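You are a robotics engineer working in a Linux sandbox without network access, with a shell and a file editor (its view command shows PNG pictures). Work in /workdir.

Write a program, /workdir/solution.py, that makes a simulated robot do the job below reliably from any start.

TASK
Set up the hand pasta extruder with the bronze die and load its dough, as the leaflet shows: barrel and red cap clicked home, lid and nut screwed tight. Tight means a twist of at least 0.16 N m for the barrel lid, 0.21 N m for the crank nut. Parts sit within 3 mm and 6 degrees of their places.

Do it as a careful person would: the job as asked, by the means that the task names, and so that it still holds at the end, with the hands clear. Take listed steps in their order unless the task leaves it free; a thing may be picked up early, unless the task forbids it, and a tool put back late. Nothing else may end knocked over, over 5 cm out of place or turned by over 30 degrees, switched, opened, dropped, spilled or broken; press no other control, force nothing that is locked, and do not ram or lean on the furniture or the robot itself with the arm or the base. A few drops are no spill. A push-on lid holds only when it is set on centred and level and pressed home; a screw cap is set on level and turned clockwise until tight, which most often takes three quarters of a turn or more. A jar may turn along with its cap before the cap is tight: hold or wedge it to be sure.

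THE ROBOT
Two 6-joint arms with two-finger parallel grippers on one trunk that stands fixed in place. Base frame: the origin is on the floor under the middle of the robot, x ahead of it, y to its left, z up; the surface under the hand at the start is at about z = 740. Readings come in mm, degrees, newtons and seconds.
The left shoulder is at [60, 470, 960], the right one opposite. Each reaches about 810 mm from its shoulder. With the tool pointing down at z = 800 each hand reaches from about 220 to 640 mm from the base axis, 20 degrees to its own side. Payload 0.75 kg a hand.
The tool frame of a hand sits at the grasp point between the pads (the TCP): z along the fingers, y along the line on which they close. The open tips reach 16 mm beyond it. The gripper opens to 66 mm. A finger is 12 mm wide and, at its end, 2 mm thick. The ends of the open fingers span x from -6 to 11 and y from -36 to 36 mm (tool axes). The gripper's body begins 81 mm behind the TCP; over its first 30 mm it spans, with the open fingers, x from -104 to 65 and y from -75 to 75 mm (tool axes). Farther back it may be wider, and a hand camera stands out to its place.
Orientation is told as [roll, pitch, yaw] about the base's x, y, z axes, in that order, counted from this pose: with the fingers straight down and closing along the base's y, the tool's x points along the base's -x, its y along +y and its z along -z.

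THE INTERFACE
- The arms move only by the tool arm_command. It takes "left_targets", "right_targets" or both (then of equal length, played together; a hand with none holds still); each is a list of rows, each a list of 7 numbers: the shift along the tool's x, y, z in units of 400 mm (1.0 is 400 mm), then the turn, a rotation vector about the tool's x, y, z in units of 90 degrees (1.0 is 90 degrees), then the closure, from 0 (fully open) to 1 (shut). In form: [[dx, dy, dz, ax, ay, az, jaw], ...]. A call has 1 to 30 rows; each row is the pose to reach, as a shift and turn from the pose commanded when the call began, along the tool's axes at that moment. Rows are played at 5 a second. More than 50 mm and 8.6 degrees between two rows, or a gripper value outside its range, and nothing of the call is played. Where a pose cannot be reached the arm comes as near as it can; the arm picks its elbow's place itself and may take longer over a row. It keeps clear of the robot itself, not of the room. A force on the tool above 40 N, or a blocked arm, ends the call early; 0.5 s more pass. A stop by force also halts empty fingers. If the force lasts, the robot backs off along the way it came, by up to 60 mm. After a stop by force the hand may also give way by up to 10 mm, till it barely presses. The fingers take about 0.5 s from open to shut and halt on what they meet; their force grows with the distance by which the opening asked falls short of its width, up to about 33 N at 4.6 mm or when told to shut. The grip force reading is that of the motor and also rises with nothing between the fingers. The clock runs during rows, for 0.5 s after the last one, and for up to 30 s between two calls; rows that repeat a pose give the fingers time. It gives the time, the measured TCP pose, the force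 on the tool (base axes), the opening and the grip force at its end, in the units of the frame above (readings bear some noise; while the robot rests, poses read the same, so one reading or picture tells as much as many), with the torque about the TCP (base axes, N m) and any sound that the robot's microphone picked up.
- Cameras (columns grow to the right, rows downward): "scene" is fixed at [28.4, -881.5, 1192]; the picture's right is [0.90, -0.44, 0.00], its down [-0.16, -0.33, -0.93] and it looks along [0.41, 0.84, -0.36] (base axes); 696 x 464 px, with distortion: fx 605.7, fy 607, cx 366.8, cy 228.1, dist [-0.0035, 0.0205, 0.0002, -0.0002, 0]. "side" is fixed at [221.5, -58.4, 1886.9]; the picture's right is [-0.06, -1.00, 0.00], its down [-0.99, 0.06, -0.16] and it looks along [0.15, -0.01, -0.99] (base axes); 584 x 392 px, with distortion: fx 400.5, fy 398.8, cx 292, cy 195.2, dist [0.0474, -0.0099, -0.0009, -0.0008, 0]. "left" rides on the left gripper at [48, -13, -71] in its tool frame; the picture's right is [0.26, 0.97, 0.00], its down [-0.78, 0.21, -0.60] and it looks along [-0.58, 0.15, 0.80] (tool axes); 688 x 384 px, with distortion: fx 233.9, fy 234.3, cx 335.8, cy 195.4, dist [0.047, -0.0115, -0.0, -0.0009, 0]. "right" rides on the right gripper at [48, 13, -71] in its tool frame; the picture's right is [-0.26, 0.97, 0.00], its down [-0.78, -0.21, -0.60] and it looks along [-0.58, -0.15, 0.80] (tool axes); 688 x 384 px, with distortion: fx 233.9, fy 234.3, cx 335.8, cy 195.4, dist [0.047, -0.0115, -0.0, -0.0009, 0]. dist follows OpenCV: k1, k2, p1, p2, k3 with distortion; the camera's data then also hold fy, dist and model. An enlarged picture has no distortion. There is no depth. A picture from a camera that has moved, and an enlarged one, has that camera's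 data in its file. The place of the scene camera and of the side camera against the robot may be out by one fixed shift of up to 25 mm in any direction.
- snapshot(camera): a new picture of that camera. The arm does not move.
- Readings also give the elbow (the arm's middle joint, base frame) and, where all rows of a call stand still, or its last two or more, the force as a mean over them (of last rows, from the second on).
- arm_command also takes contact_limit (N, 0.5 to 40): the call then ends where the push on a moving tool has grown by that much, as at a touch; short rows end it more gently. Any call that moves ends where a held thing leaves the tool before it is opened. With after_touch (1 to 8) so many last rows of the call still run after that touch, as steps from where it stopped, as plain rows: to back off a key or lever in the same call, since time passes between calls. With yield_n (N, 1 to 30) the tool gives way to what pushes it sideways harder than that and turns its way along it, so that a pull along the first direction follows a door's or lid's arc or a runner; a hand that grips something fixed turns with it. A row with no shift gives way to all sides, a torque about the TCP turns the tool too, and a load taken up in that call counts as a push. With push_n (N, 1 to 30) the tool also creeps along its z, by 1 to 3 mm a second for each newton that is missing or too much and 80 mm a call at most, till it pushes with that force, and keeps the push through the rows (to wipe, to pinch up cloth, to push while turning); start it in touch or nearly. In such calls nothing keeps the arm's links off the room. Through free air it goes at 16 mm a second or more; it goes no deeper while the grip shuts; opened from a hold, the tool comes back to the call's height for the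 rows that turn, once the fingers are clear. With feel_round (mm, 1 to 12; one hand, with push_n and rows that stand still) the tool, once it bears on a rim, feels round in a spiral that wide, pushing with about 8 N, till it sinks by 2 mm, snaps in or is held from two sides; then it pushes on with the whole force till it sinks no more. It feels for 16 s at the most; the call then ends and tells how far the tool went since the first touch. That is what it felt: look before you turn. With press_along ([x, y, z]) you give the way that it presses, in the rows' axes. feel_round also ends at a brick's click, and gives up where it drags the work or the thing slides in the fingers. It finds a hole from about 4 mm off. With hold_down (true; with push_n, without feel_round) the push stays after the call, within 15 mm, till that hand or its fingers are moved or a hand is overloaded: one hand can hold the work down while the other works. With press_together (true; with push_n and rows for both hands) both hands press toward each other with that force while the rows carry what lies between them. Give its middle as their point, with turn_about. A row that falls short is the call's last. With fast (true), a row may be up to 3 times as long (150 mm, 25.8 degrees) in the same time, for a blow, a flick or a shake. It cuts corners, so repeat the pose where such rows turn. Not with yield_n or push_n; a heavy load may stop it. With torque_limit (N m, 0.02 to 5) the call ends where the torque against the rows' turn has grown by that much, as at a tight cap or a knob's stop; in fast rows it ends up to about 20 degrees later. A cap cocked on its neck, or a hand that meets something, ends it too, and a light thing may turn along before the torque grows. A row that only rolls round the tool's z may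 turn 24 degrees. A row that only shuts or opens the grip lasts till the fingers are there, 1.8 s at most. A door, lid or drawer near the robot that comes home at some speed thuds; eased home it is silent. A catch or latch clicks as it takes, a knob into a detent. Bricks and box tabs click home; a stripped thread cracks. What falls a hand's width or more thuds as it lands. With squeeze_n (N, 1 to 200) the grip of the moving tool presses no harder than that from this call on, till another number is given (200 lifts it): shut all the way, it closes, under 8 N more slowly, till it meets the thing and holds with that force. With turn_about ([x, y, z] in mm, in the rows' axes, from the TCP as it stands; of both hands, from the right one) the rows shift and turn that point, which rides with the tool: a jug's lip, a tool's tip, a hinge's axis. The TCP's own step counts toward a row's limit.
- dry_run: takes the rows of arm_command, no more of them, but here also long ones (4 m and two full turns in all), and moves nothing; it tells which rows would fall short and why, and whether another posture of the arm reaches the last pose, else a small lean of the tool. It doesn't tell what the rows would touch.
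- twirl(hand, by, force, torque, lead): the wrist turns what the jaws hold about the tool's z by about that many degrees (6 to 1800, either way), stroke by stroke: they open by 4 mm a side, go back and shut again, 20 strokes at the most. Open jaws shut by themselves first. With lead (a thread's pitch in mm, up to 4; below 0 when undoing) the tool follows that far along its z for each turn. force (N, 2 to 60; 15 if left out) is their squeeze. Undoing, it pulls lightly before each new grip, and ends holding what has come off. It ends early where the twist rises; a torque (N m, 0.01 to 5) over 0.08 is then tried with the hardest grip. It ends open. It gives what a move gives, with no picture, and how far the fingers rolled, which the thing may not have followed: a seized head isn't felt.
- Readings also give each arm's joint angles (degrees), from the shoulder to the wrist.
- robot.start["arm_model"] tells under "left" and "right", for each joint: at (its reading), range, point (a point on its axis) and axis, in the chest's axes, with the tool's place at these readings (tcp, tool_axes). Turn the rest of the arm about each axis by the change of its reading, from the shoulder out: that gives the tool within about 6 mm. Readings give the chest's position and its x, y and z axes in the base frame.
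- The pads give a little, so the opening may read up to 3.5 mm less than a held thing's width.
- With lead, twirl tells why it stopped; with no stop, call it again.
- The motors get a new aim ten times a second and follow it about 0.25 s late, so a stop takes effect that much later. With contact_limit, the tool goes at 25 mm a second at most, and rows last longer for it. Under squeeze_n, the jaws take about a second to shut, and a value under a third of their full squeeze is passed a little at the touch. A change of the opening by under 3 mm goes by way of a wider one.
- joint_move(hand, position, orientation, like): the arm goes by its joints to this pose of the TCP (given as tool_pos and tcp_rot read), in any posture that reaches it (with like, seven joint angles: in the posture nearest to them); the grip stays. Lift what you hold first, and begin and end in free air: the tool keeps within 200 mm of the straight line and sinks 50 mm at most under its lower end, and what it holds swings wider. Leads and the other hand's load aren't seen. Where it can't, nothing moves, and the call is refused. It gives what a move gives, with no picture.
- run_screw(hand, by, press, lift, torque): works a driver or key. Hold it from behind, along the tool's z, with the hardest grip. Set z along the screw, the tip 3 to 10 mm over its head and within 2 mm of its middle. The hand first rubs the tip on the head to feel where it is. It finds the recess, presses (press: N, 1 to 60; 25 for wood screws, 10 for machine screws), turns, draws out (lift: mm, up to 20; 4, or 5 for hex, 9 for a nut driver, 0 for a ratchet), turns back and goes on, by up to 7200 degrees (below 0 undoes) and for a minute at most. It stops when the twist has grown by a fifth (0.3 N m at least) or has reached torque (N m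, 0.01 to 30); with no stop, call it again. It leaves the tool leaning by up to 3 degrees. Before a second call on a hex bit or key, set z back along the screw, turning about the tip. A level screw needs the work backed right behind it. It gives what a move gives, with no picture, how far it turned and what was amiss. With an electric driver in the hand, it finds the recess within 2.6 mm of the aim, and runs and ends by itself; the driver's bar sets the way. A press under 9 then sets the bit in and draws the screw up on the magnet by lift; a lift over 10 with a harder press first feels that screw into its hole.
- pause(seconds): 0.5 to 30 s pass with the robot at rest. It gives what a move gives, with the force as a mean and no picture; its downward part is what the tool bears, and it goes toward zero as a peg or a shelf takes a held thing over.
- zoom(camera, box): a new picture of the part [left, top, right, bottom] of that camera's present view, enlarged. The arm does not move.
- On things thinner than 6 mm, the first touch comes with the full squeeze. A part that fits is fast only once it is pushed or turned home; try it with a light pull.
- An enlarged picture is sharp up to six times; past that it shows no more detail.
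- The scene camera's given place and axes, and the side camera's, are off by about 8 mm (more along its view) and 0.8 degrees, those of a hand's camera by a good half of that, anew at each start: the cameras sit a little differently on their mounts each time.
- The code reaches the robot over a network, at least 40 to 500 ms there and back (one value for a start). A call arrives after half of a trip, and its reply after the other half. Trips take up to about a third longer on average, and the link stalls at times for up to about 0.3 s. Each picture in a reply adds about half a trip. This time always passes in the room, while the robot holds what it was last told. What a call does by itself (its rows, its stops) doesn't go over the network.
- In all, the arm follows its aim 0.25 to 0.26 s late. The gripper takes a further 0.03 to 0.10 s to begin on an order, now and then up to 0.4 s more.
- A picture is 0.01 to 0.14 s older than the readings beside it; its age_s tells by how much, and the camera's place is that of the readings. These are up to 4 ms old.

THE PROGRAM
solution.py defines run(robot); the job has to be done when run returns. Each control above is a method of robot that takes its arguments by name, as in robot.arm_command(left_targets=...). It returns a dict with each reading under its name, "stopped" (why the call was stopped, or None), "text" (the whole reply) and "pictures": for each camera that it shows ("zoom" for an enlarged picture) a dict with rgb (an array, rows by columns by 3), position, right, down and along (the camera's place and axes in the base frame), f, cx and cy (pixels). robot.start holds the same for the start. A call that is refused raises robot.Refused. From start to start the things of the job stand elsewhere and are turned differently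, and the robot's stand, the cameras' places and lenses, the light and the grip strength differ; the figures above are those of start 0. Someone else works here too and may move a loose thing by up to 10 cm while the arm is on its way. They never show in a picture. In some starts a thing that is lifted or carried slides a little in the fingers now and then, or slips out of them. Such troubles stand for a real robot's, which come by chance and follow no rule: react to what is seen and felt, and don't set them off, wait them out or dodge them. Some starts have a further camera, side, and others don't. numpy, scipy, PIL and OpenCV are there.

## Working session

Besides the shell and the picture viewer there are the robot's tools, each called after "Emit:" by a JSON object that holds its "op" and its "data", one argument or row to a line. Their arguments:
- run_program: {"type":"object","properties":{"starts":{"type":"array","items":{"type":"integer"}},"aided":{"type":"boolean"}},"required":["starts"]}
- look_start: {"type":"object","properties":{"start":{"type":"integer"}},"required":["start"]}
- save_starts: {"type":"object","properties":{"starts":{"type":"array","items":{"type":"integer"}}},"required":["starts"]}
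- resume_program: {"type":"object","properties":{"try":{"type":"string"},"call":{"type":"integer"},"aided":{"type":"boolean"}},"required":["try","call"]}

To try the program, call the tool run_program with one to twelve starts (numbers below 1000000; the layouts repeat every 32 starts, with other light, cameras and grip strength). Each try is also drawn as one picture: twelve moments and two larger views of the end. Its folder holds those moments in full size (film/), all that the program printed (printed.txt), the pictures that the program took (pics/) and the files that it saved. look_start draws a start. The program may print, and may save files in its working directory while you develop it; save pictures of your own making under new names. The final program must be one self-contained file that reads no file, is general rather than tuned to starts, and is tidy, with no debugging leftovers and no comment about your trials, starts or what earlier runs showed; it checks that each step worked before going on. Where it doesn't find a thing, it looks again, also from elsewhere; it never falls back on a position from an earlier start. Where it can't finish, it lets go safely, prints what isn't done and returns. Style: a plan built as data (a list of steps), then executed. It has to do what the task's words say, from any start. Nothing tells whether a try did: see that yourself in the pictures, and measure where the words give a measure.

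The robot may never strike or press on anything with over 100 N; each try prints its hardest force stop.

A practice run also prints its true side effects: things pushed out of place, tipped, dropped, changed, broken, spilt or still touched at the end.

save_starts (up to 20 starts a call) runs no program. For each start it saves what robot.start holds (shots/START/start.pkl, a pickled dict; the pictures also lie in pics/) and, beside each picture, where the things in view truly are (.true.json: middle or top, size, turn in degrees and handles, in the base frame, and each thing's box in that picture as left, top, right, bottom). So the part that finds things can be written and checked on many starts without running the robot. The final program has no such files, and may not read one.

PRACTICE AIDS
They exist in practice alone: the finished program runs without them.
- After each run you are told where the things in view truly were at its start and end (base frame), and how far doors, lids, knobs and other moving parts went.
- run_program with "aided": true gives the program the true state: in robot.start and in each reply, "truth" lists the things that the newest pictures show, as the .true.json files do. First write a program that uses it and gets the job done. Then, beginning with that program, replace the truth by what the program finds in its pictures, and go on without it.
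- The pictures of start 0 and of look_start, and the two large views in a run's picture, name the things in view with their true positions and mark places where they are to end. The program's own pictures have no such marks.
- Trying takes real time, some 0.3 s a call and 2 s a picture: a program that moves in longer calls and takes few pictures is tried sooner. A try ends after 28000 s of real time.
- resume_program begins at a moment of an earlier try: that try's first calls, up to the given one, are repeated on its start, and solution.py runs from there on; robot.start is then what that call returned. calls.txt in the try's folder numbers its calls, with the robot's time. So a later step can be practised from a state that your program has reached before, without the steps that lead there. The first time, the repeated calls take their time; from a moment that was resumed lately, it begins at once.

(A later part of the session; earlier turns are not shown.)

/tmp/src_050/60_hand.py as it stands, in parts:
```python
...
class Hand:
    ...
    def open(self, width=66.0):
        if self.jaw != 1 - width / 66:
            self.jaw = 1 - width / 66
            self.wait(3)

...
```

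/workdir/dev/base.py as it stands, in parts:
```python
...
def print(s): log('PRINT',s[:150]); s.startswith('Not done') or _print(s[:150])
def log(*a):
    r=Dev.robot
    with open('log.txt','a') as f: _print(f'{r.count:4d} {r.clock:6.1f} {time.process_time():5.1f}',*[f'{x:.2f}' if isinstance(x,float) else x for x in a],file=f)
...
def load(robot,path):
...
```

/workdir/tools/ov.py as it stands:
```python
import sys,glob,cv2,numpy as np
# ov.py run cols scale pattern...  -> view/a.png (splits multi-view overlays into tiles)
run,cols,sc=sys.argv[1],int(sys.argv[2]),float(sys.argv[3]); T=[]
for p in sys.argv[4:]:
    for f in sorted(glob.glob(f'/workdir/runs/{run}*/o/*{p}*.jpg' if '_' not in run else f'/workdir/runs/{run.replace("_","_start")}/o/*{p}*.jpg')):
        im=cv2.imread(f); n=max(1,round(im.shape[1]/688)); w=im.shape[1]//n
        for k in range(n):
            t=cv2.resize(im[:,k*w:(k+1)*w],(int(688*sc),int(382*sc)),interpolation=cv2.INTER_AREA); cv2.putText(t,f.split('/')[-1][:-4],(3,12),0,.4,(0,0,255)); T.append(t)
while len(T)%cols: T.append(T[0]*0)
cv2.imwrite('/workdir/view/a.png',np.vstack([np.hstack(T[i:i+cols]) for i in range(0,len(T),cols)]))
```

```bash
cd /workdir && awk '/STEP click the barrel/{p=1} /STEP screw the lid/{p=0} p' runs/050_start13/log.txt | grep -E "pivot|sight barrel|VERIFY|TROUBLE|TEXT|press" | sed 's/  */ /g' | cut -c1-150 | tail -22; ls runs/050_start13/o | grep -E "^03[0-4].*barrel" | tr '\n' ' '; grep -E "^(29[5-9]|30[0-9]) " runs/050_start13/trace.txt | cut -c1-170
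```

```text
 266 758.5 266.9 sight barrel [ 1.1 0.3 -0.7 0.1 -0. 0.3] 0.94 1 1
 271 770.5 267.0 sight barrel [-1.5 -1. 0.6 -0.3 0.6 -0.2] 0.90 1 1
 273 778.9 267.8 sight barrel [-0.1 0.1 -0. -0.2 0. 0.1] 0.98 1 1
 280 814.7 286.3 sight barrel [ 3.2 0.4 0.6 0. 0.3 -0.1] 0.93 1 1
 285 827.0 286.4 sight barrel [-0.3 0.3 -0.5 -0. -0.5 -0.1] 0.94 1 1
 287 834.9 286.6 sight barrel [ 0. -0.3 -0.1 -0.1 -0. -0.3] 0.94 1 1
 293 861.6 286.7 pivot -115.00 [2.4 0.1 7.4] 48.80 3.20
 296 867.1 286.7 sight barrel [-4.4 5.1 -1.2 2.2 1.2 -5.4] 0.54 1 1
 299 876.0 288.4 sight barrel [-5.2 3.7 -2.3 0.4 0.6 -0.9] 0.57 15 2
 304 901.9 289.1 sight barrel [-0.4 -0.3 0.5 0. 0.1 0.5] 0.64 1 1
 305 901.9 290.8 sight barrel [-0.4 -0.4 0.5 -0. 0.1 1.7] 0.71 15 2
 318 931.0 299.0 press 12 [-0.5 0.4 -0.1 -0. 0. -0. ]
 319 934.4 299.0 press 16 [-1. -0.2 -0. 0. 0.2 -0. ]
 320 938.2 299.0 press 20 [ 0.1 0.6 -0.4 -0.2 -0.3 -0.2]
 321 942.3 299.0 press 26 [-1.2 0.4 0.1 0.2 0.3 -0.3]
 326 947.7 302.6 VERIFY barrel [-0.1 -0.5 0. -0.2 -0.1 -0.1] 0.21 0.70 barrel[464, 24, 892] y-105 t0
 392 1088.1 323.8 TROUBLE the funnel does not go on @ __call__>insert>get_past right w54.5 TRUE[472.0, -15.0, 962.0] yaw 151.0 tilt 0 z [944.0, 981.0]
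 466 1249.2 345.3 TROUBLE the funnel does not go on @ __call__>insert>get_past right w55.0 TRUE[465.0, -14.0, 963.0] yaw 152.0 tilt 0 z [945.0, 981.0]
 508 1347.4 359.1 VERIFY funnel [ 0.4 0.3 0.8 -0.2 0.2 0. ] 0.43 0.84 funnel[455, -12, 932] y147 t0
 578 1562.7 408.9 VERIFY auger [-1.5 1. 0.6 -0.2 0.5 -1.2] 0.67 0.87 auger[471, 51, 925] y30 t0
 608 1634.2 417.0 VERIFY lid [-0.1 0. 0.8 -0.5 0.2 0. ] 0.35 0.90 lid[471, 50, 979] y-172 t0
0304_sightbarrel.jpg 0305_sightbarrel.jpg 0309_mbarrel.jpg 0313_mbarrel.jpg 0317_mbarrel.jpg 0326_mbarrel.jpg 295 arm_command ['r12'] l 29.0 0.1N [-1.4, 0.1, 0.2] r 48.3 32.2N [-0.3, -0.2, -2.6] send<follow<trace<glide<bring<pivot
297 arm_command ['l3'] l 66.0 0.0N [1.4, 1.0, 1.4] r 48.3 32.3N [0.1, 0.2, -2.7] send<wait<open<check_hold<pivot<fetch
298 arm_command ['l26'] l 66.0 0.0N [1.1, -0.9, -0.3] r 48.3 32.0N [1.8, 0.3, -3.2] send<follow<travel<check_hold<pivot<fetch
300 arm_command ['l26'] l 66.0 0.0N [2.2, 0.4, 1.7] r 48.3 31.9N [0.6, -0.2, -2.0] send<follow<travel<park<go<offer
301 arm_command ['r30'] l 66.0 0.0N [0.5, -1.3, 0.1] r 48.3 32.2N [-6.5, -7.5, -3.2] send<follow<travel<go<offer<__call__
302 arm_command ['r14'] l 66.0 0.0N [0.7, -0.5, 0.6] r 48.3 32.4N [3.8, 7.8, -3.0] send<follow<travel<go<offer<__call__
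303 arm_command ['l24'] l 66.0 0.1N [2.4, -1.0, -0.7] r 48.3 32.2N [2.7, 7.9, -2.3] send<follow<travel<look_on<offer<__call__
306 arm_command ['r6'] l 66.0 0.1N [2.2, -0.8, -0.7] r 48.3 32.1N [-0.3, -1.2, -3.3] send<follow<trace<glide<bring<insert
```

```bash
cd /workdir && rm -f view/a.png; python3 tools/ov.py 050_13 2 0.9 0287_ 0296_ 0299_ 0305_ 0326_; awk '/STEP click the barrel/{p=1} /STEP set the funnel/{p=0} p' runs/050_start13/log.txt | grep -c snap; grep -E "snap|pop" runs/050_start13/log.txt | cut -c1-200 | sed 's/joints allow.*|//'
```

```text
0
 260  723.6 242.7 TEXT arm_command left  heard: snap
```

View /workdir/view/a.png

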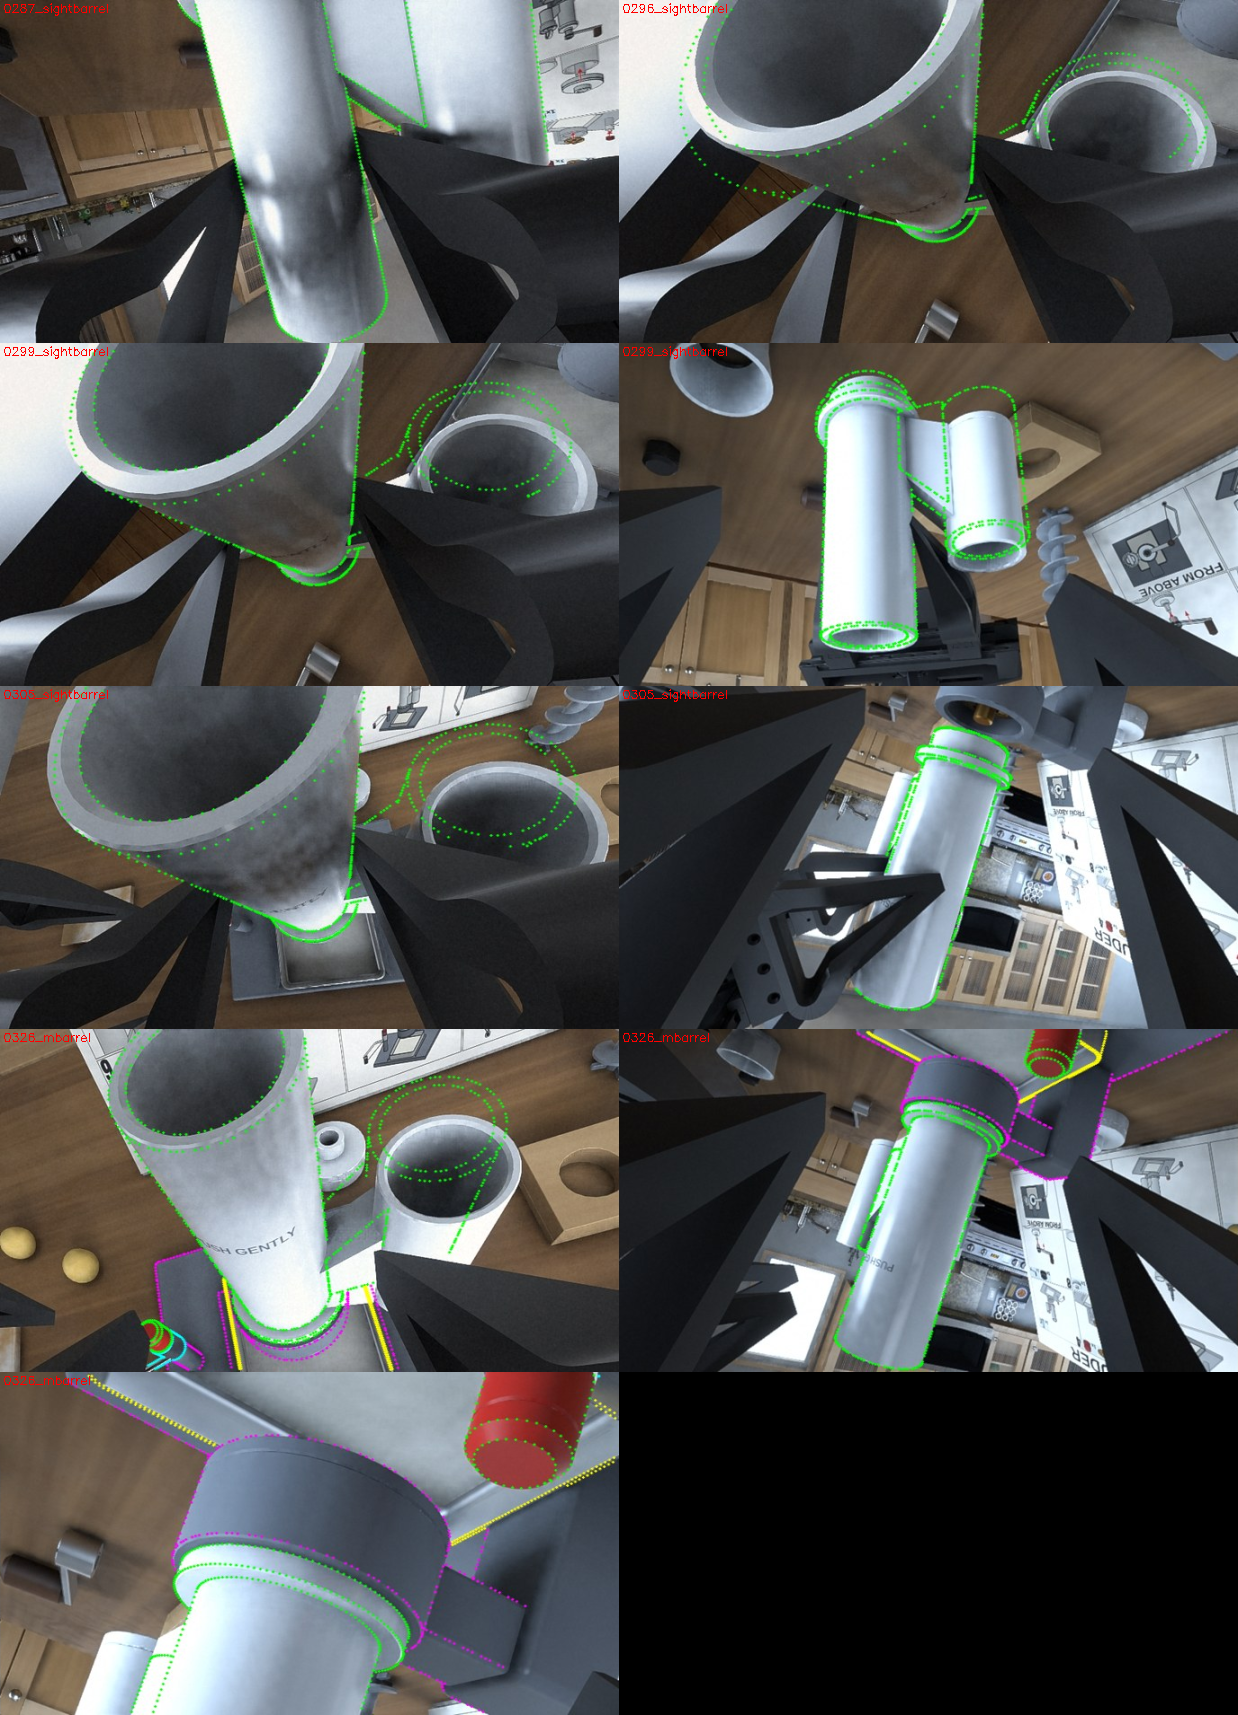

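```bash
cd /workdir && f() { awk "/STEP $2/{p=1} /STEP $3/{p=0} p" runs/050_start$1/log.txt | grep -vE "guess|check |measure" | sed 's/  */ /g; s/[a-z]* joints allow[^]]*\]//' | cut -c1-170; }; echo == 14; f 14 "click the barrel" "set the funnel" | head -16; echo == 16; f 16 "bring out" "slide"; f 16 "click the red" "screw" | head -48; for d in runs/050_start* runs/049_start{9,10,11}; do echo -n "$(awk '/STEP click the red/{p=1} /STEP click the barrel/{p=0} p' $d/log.txt | grep -oE "snap|pop" | tr -d '\n')/$(awk '/STEP click the barrel/{p=1} /STEP set the funnel/{p=0} p' $d/log.txt | grep -oE "snap|pop" | tr -d '\n') "; done
```

```text
== 14
 216 456.4 82.5 STEP click the barrel into the ring
 216 456.4 84.4 fetch barrel 1.94 
 218 464.0 84.7 sight barrel [ 0.8 0.6 0.8 0.2 -0.1 0.1] 0.86 1 1
 218 464.0 84.8 take barrel right tilt 40.00 moved [ 0.5 0.2 0.8 0.2 -0.1 0.1]
 219 467.9 84.8 close in [ 1.4 -0.7 -0.4]
 222 472.9 84.9 sight barrel [-2.9 -1.5 -0.7 -1. 0.6 -0.6] 0.38 1 1
 225 478.1 86.0 sight barrel [ 0.7 3.7 -4.7 -0.9 -0.8 -2.3] 0.41 15 2
 226 478.1 86.1 TROUBLE the barrel has slipped @ __call__>offer>fetch>take>check_hold right w49.3 TRUE[639.0, -330.0, 834.0] yaw -44.0 tilt 4 z [755.0, 913.0]
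 230 494.9 86.7 sight barrel [ 1.3 -4.3 -1.7 -3.3 0.9 -4.9] 0.35 1 1
 232 500.2 88.2 sight barrel [ 25.9 14.2 3.3 6.3 -10.8 -3.3] 0.36 15 2
 234 508.2 88.2 set down [11.9 12.1 25.8 2.2 -1.8 0.4]
 236 514.0 91.1 fetch barrel 0.94 
 240 529.8 91.3 sight barrel [-2.1 0.7 4.8 -0.1 -0.2 1.1] 0.17 1 1
 253 584.8 119.3 sight barrel [ 5. -0.4 -1.6 -0.9 -11.6 0.4] 0.66 1 1
 257 591.0 119.8 sight barrel [ 0.3 -0.5 -0.7 1.7 -1.3 0.7] 0.64 2 2
 257 591.0 120.5 fetch barrel 7.28 
== 16
 107 243.5 42.6 STEP bring out the parts that lie close behind the stand
 107 243.5 55.9 CHECKPOINT bring out the parts that lie close behind the stand
 220 495.3 78.3 STEP click the red cap on the post
 220 495.3 80.6 fetch cap 1.76 
 224 508.6 80.7 sight cap [-0.2 1.2 -0.4 -0.2 -0.2 -0. ] 0.94 1 1
 224 508.6 80.7 take cap left tilt 15.00 moved [-0.3 1.3 -0.4 -0.2 -0.2 -0. ]
 226 513.8 80.8 close in [-1. 0.5 1.3]
 228 515.7 80.8 TROUBLE the cap is not between the fingers @ __call__>offer>fetch>take>grasp left w0.0 
 230 520.6 83.2 fetch cap 2.07 
 233 528.0 83.3 sight cap [-2.2 -3.9 -0. 0. 0. -0. ] 0.04 1 1
 248 571.5 86.3 sight cap [-1.4 2.4 0.5 -0.1 -0.2 -0. ] 0.92 1 1
 252 577.9 87.4 sight cap [ 1. -1.8 0.1 -0.5 -0.1 0. ] 0.94 16 2
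 252 577.9 88.8 fetch cap 1.87 
 254 582.8 88.8 sight cap [-0.2 -0.4 0.1 0.1 -0.1 0. ] 0.93 1 1
 254 582.8 88.9 take cap left tilt 15.00 moved [-0.2 -0.5 0.1 0.1 -0.1 0. ]
 256 588.5 88.9 close in [-0.8 1.6 -0.1]
 259 593.5 89.0 sight cap [-0.3 0.5 -0.9 0.2 -0.1 0. ] 0.94 1 1
 262 602.9 89.4 sight cap [-0.1 -0.1 -0. -0.3 0.3 -0. ] 0.95 1 1
 266 609.7 89.9 peck 10.30 1.59 [-0.1 0.3 0. -0. 0.1 0.1] offset [0. 0.]
 271 612.4 90.6 down [ 0.4 0. 1.2 -0.2 -0. -0. ]
 272 615.5 90.6 press 6 [ 0.5 -0.1 1.1 0.1 0.1 0.1]
 273 617.9 90.7 press 10 [-0.5 -0.1 1.3 -0. 0.1 0.1]
 274 620.8 90.7 TEXT arm_command  | heard: snap
 274 620.8 90.7 press 14 [-0.1 0.1 0.2 0.2 0.2 -0.2]
 278 625.5 91.1 VERIFY cap [ 0.1 -0.1 0.2 0.2 -0. 0. ] 0.11 0.93 cap[571, 138, 821] y157 t0
 278 625.5 91.1 CHECKPOINT click the red cap on the post
 278 625.5 91.1 STEP click the barrel into the ring
 278 625.5 95.8 fetch barrel inf 4.99 [ 401.9 -420. ] 0.00 -90.00 
 280 636.0 95.9 sight barrel [ 0.4 -0.8 0.3 -0.2 -0.1 -0.2] 0.88 1 1
 280 636.0 96.0 take barrel right tilt 30.00 moved [ 0. -0.4 0.3 -0.2 -0.1 -0.2]
 281 639.8 96.0 close in [-0. -0.4 -0.2]
 284 644.7 96.0 sight barrel [ 0.1 -0.5 0.4 -0.1 0.1 0.2] 0.78 1 1
 287 649.6 97.6 sight barrel [-0.7 -0. 0.3 0.2 0.6 0.2] 0.81 15 2
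 289 655.4 97.7 sight barrel [-0.1 -0.8 0.1 -0.6 -0. -0.1] 0.85 1 1
 291 661.3 97.8 set down [ 1.4 -0.8 0.4 -0. -0.2 0.1]
 295 678.7 97.8 pivot -90.00 [2.1 0.2 5.3] 49.00 1.70
 298 683.5 97.9 sight barrel [ 1.7 0.9 0.4 -0.3 -0.8 1.5] 0.38 1 1
 301 692.4 99.3 sight barrel [-14.1 24.3 3.1 9.9 5. 1.7] 0.54 15 2
 304 702.5 99.4 TROUBLE the right arm does not reach @ __call__>offer>go>travel>way_to right w48.6 TRUE[421.0, -419.0, 863.0] yaw -16.0 tilt 9 z [779.0, 947.0]
 307 707.3 99.7 sight barrel [ 1.3 -1. 0.1 -1.7 -0.5 -0.3] 0.81 1 1
 309 713.1 99.7 set down [-1.2 -1.3 -0.5 -0.2 0.2 -0.2]
 311 717.9 101.1 fetch barrel 3.36 
 314 727.2 101.2 sight barrel [ 0.2 -2.3 0.3 0.4 0.1 8.5] 0.58 1 1
 328 761.6 107.0 sight barrel [ 0.7 -0.8 -0.2 -0.2 -0.2 0.1] 0.88 1 1
 332 767.3 107.3 sight barrel [-0.7 0.3 -0. 0. 0.2 -0.1] 0.90 2 2
 332 767.3 107.9 fetch barrel 3.40 
 334 773.9 108.0 sight barrel [-0.1 0.5 -0.4 0.4 -0. 0.1] 0.88 1 1
 334 773.9 108.1 take barrel right tilt 55.00 moved [-0.1 -0.5 -0.4 0.4 -0. 0.1]
 335 777.7 108.1 close in [-0.3 0.6 -0.5]
 338 782.6 108.1 sight barrel [ 0. -0.2 -0.2 0. -0. -0.2] 0.91 1 1
snap/snap snap/ snap/snap snap/snap snap/snap snap/snap snap/ snap/snap snap/snap snap/snap snap/snap snap/snap snap/snap 
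```

```bash
cd /workdir && cat > tools/f <<'E'
#!/bin/bash
# f RUN_K FROM TO: log between two steps
awk "/STEP $2/{p=1} /STEP $3/{p=0} p" /workdir/runs/${1/_/_start}/log.txt | grep -vE "guess|  check |measure|close in|CHECKP" | sed 's/  */ /g; s/[a-z]* joints allow[^]]*\]//; s/__call__>//; s/\.0\b//g; s/^ //' | cut -d' ' -f1,4- | cut -c1-170
E
chmod +x tools/f; tools/f 050_14 "click the barrel" "set the funnel" | sed -n 15,24p; echo; tools/f 050_16 "click the barrel" "screw" | sed -n 24,60p | grep -vE "press|sight" ; python3 - <<'E'
import pickle,glob
for d,n in(('050_start16','feed auger'),('050_start14','drying block'),('050_start14','extruder barrel')):
    last=None
    for f in sorted(glob.glob(f'runs/{d}/ck/*.pkl'),key=lambda f:int(f.split('/')[-1][:-4])):
        t=pickle.load(open(f,'rb'))['truth'].get(n); s=t and (t['centre'],t['yaw'],t['tilt'])
        if s!=last: print(d,n,f.split('/')[-1],s)
        last=s
        if int(f.split('/')[-1][:-4])>450: break
E
```

```text
257 fetch barrel 7.28 
259 sight barrel [-0.8 0.7 2.3 2. 0.9 0.4] 0.72 1 1
259 take barrel left tilt 80.00 moved [-0.2 0.3 -0.2 2. 0.9 0.4]
266 sight barrel [ 0.8 0.4 -1.5 -1.3 -0.4 -0.7] 0.76 1 1
268 sight barrel [ 1. -0. -1.1 9. -4.7 1.5] 0.68 15 2
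271 sight barrel [ 2.5 -0.1 -0.7 -0.1 -1. 1.9] 0.93 1 1
276 peck 14 7.61 [ 1.3 0.2 0. -0.3 -0.4 0.2] offset [0. 0.]
283 down [-0.1 0. 5.7 0.1 0.6 -0.3]
284 TEXT arm_command  | heard: snap
284 press 12 [ 0.3 0.3 -0.7 0.1 0.2 -0.1]

344 TROUBLE the right arm does not reach @ insert>bring>glide>trace right w48.5 TRUE[596, 40, 929] yaw -92 tilt 36 z [834, 1025]
350 set down [-1.1 -0.1 -0.3 0.1 0.3 -0.3]
352 fetch barrel 5.08 
355 take barrel right tilt 60.00 moved [-0.5 -0.9 0.7 0.1 0.1 -0.1]
366 TROUBLE the right arm does not reach @ insert>bring>glide>trace right w48.5 TRUE[603, 37, 930] yaw -78 tilt 35 z [844, 1016]
371 set down [ 0.9 0.1 -0.4 0. -0. -0.2]
373 fetch barrel 5.56 
375 take barrel right tilt 55.00 moved [ 0.5 -0.5 -0.8 -0.2 0.1 -0. ]
388 peck 14 8.04 [ 2.3 2. 0. 0.5 -0.3 -0.1] offset [0. 0.]
395 down [ 0.2 -0. 5.2 -0.7 0.5 -0.4]
397 TEXT arm_command  | heard: snap
402 VERIFY barrel [-0.2 0.1 0. 0.4 -0.8 0.6] 0.48 0.84 barrel[570, 23, 892] y-89 t1
402 STEP set the funnel on the hopper
402 fetch funnel 2.69 
404 take funnel right tilt 40.00 moved [ 0.2 -0.1 0.5 -0. 0.2 -0. ]
417 peck 8 0.95 [ 0.2 0.4 0. 0.1 -0.2 0.1] offset [0. 0.]
419 down [ 0.1 0.5 0.8 -0. -0.2 -0. ]
423 VERIFY funnel [ 0. 0.5 0.7 -0.2 0. -0. ] 0.39 0.86 funnel[570, -14, 932] y26 t1
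423 STEP lower the auger into the barrel
423 fetch auger 14.11 6.99 [370. 40.] 0.00 None 
050_start16 feed auger 72.pkl ([703.0, -107.0, 834.0], -105.0, 0)
050_start16 feed auger 402.pkl ([693.0, -9.0, 759.0], 176.0, 90)
050_start14 drying block 72.pkl ([531.0, -225.0, 750.0], -90.0, 0)
050_start14 drying block 289.pkl ([442.0, -168.0, 750.0], -96.0, 0)
050_start14 drying block 367.pkl ([445.0, -170.0, 750.0], -97.0, 0)
050_start14 extruder barrel 72.pkl ([645.0, -335.0, 815.0], -43.0, 0)
050_start14 extruder barrel 289.pkl ([471.0, 24.0, 893.0], -90.0, 1)
050_start14 extruder barrel 311.pkl ([471.0, 24.0, 892.0], -90.0, 1)
050_start14 extruder barrel 367.pkl ([471.0, 24.0, 892.0], -90.0, 0)
050_start14 extruder barrel 440.pkl ([471.0, 24.0, 892.0], -92.0, 0)
050_start14 extruder barrel 473.pkl ([471.0, 23.0, 892.0], -91.0, 0)
```

```bash
cd /workdir && tools/f 050_16 "click the barrel" "screw" | grep -E "^3[3-8]" | grep -E "sight|TEXT" | head -20; grep -E "^(33[5-9]|34[0-3]|35[6-9]|36[0-4]) " runs/050_start16/trace.txt | sed 's/arm_command//; s/send<follow<//' | cut -c1-140; rm -f view/a.png; python3 tools/ov.py 050_16 3 0.65 0338_ 0342_ 0343_ 0359_ 0364_ 0365_
```

```text
332 sight barrel [-0.7 0.3 -0. 0. 0.2 -0.1] 0.90 2 2
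334 sight barrel [-0.1 0.5 -0.4 0.4 -0. 0.1] 0.88 1 1
338 sight barrel [ 0. -0.2 -0.2 0. -0. -0.2] 0.91 1 1
342 sight barrel [ 2.6 4.2 -1.4 1.6 -1.6 -1.6] 0.38 1 1
343 sight barrel [ 67. 37.8 23.1 19.8 -30.4 -7.3] 0.72 15 2
348 sight barrel [-0. -0.1 -0.2 -0. 0. -0.1] 0.93 1 1
355 sight barrel [-0.7 -0.6 0.8 0.1 0.1 -0.1] 0.84 1 1
359 sight barrel [-0.8 -0.6 -0.6 -0.5 0.4 0.1] 0.92 1 1
364 sight barrel [ 1.9 -2.6 -1.5 -1. -1.7 3.2] 0.32 1 1
365 sight barrel [ 69.3 29.8 20. 12.2 -33.1 6.2] 0.63 15 2
369 sight barrel [-0.3 -0.7 0.3 -0. 0. 3.5] 0.80 1 1
375 sight barrel [ 0.4 -0.9 -0.8 -0.2 0.1 -0. ] 0.87 1 1
379 sight barrel [ 0.1 0.1 0.1 0.1 -0. -0.1] 0.90 1 1
383 sight barrel [ 4. 5.6 -0.2 2.7 -1.8 -1.8] 0.86 1 1
335  ['r14'] l 65.9 0.1N [1.0, -0.2, 0.7] r 65.5 0.1N [0.6, -1.4, -0.1] trace<glide<close_in<take
336  ['r5', 'squeeze_n=200'] l 65.9 0.1N [-0.5, 0.5, -0.2] r 49.4 25.4N [0.7, 0.0, 0.1] send<wait<shut<grasp<take<fetch
337  ['r12'] l 65.9 0.0N [0.7, -0.6, 0.5] r 49.4 25.0N [-0.1, -0.1, -2.7] trace<glide<bring<take
339  ['r30'] l 65.9 0.0N [-0.5, 0.5, 0.3] r 48.5 23.2N [-6.7, -3.2, -2.8] travel<go<offer<__call__
340  ['r21'] l 65.9 0.1N [-0.5, -0.8, 0.2] r 48.5 22.7N [-4.6, -5.9, -3.4] travel<go<offer<__call__
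341  ['l19'] l 65.9 0.0N [-1.9, 1.3, -1.9] r 48.5 23.0N [-3.4, -4.7, -2.3] travel<look_on<offer<__call__
356  ['r14'] l 65.9 0.1N [-0.4, -0.1, -0.2] r 65.5 0.1N [-0.7, -0.1, -0.5] trace<glide<close_in<take
357  ['r5', 'squeeze_n=200'] l 65.9 0.2N [-0.5, 0.0, 0.1] r 49.6 25.4N [1.9, -0.6, 0.3] send<wait<shut<grasp<take<fetch
358  ['r12'] l 65.9 0.0N [-0.6, 0.3, -0.4] r 49.6 25.1N [0.8, -0.4, -2.8] trace<glide<bring<take
360  ['l19'] l 65.9 0.0N [1.4, -0.8, 0.5] r 49.6 24.8N [0.9, -0.9, -3.1] travel<park<go<offer
361  ['r30'] l 65.9 0.0N [1.2, -0.9, -0.4] r 48.5 23.0N [-5.5, -7.7, -1.9] travel<go<offer<__call__
362  ['r6'] l 65.9 0.0N [0.0, -0.3, 0.5] r 48.5 22.9N [1.1, 3.2, -2.6] travel<go<offer<__call__
363  ['l20'] l 65.9 0.1N [-0.7, -0.3, -0.1] r 48.5 22.9N [0.9, 3.4, -2.3] travel<look_on<offer<__call__
```

View /workdir/view/a.png

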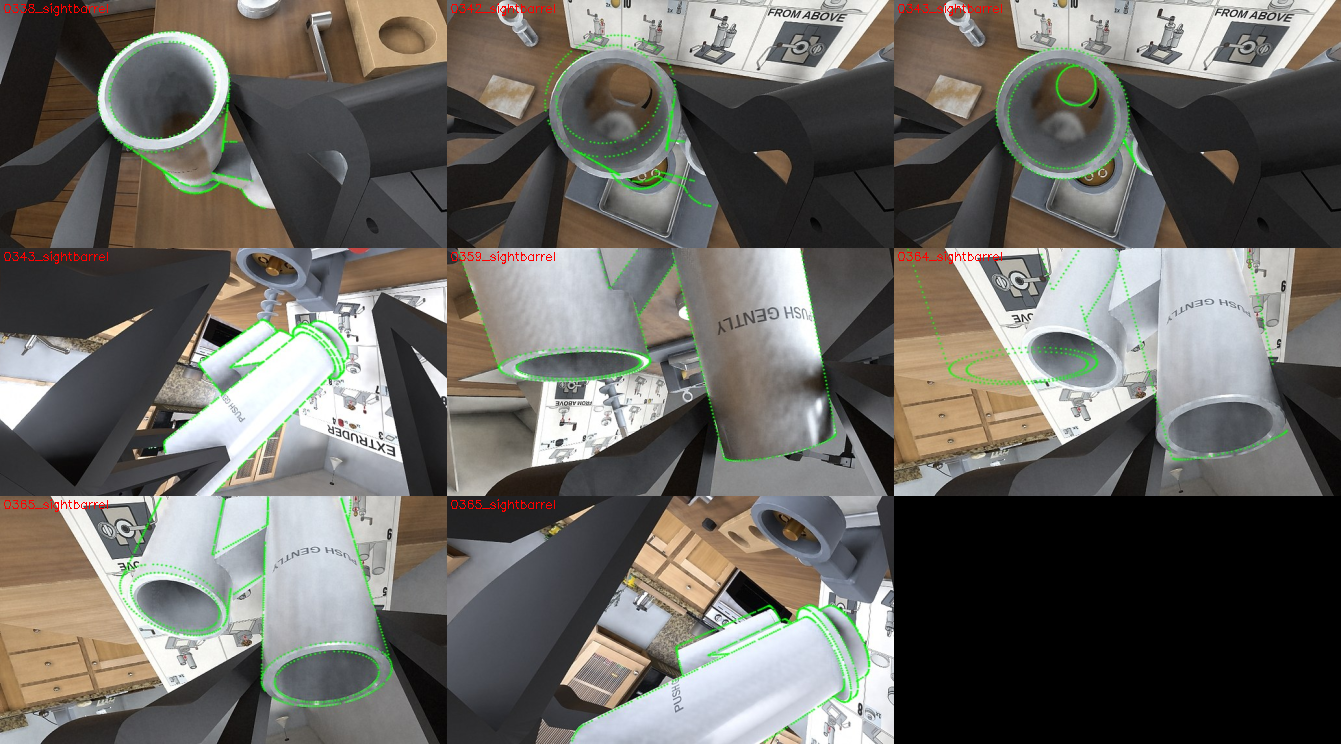

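```bash
cd /workdir && ls && wc -l src/*.py && ls tools dev && ls runs 2>/dev/null | tail -12
```

```text
dev
pics
runs
shots
solution.py
src
start0
tools
view
   110 src/10_geometry.py
   229 src/20_solids.py
   211 src/30_vision.py
   141 src/40_linkage.py
   146 src/50_parts.py
   104 src/55_search.py
   379 src/60_hand.py
   118 src/70_finding.py
   208 src/75_parts_finding.py
   369 src/80_handling.py
   433 src/85_fitting.py
   103 src/87_checking.py
    65 src/90_plan.py
    21 src/base0.py
    74 src/kin0.py
  2711 total
dev:
base.py
e1.py
e2.py
e3.py
e4.py
e5.py
e6.py
e7.py
e8.py
e9.py
full.py
peek.py

tools:
build.py
calrec.pkl
cams.pkl
dry.py
dryall
ed.py
f
lay.py
lg
lib.py
lk.pkl
meas1.py
meas2.py
meas3.py
meas4.py
meas5.py
meas6.py
meas7.py
mem
mont.py
offline.py
ov.py
params.json
params2.json
plot.py
pshapes.py
sm
st
stitch.py
surv.py
top.py
049_start7
049_start9
050_start12
050_start13
050_start14
050_start15
050_start16
050_start17
050_start18
050_start19
050_start6
050_start7
```

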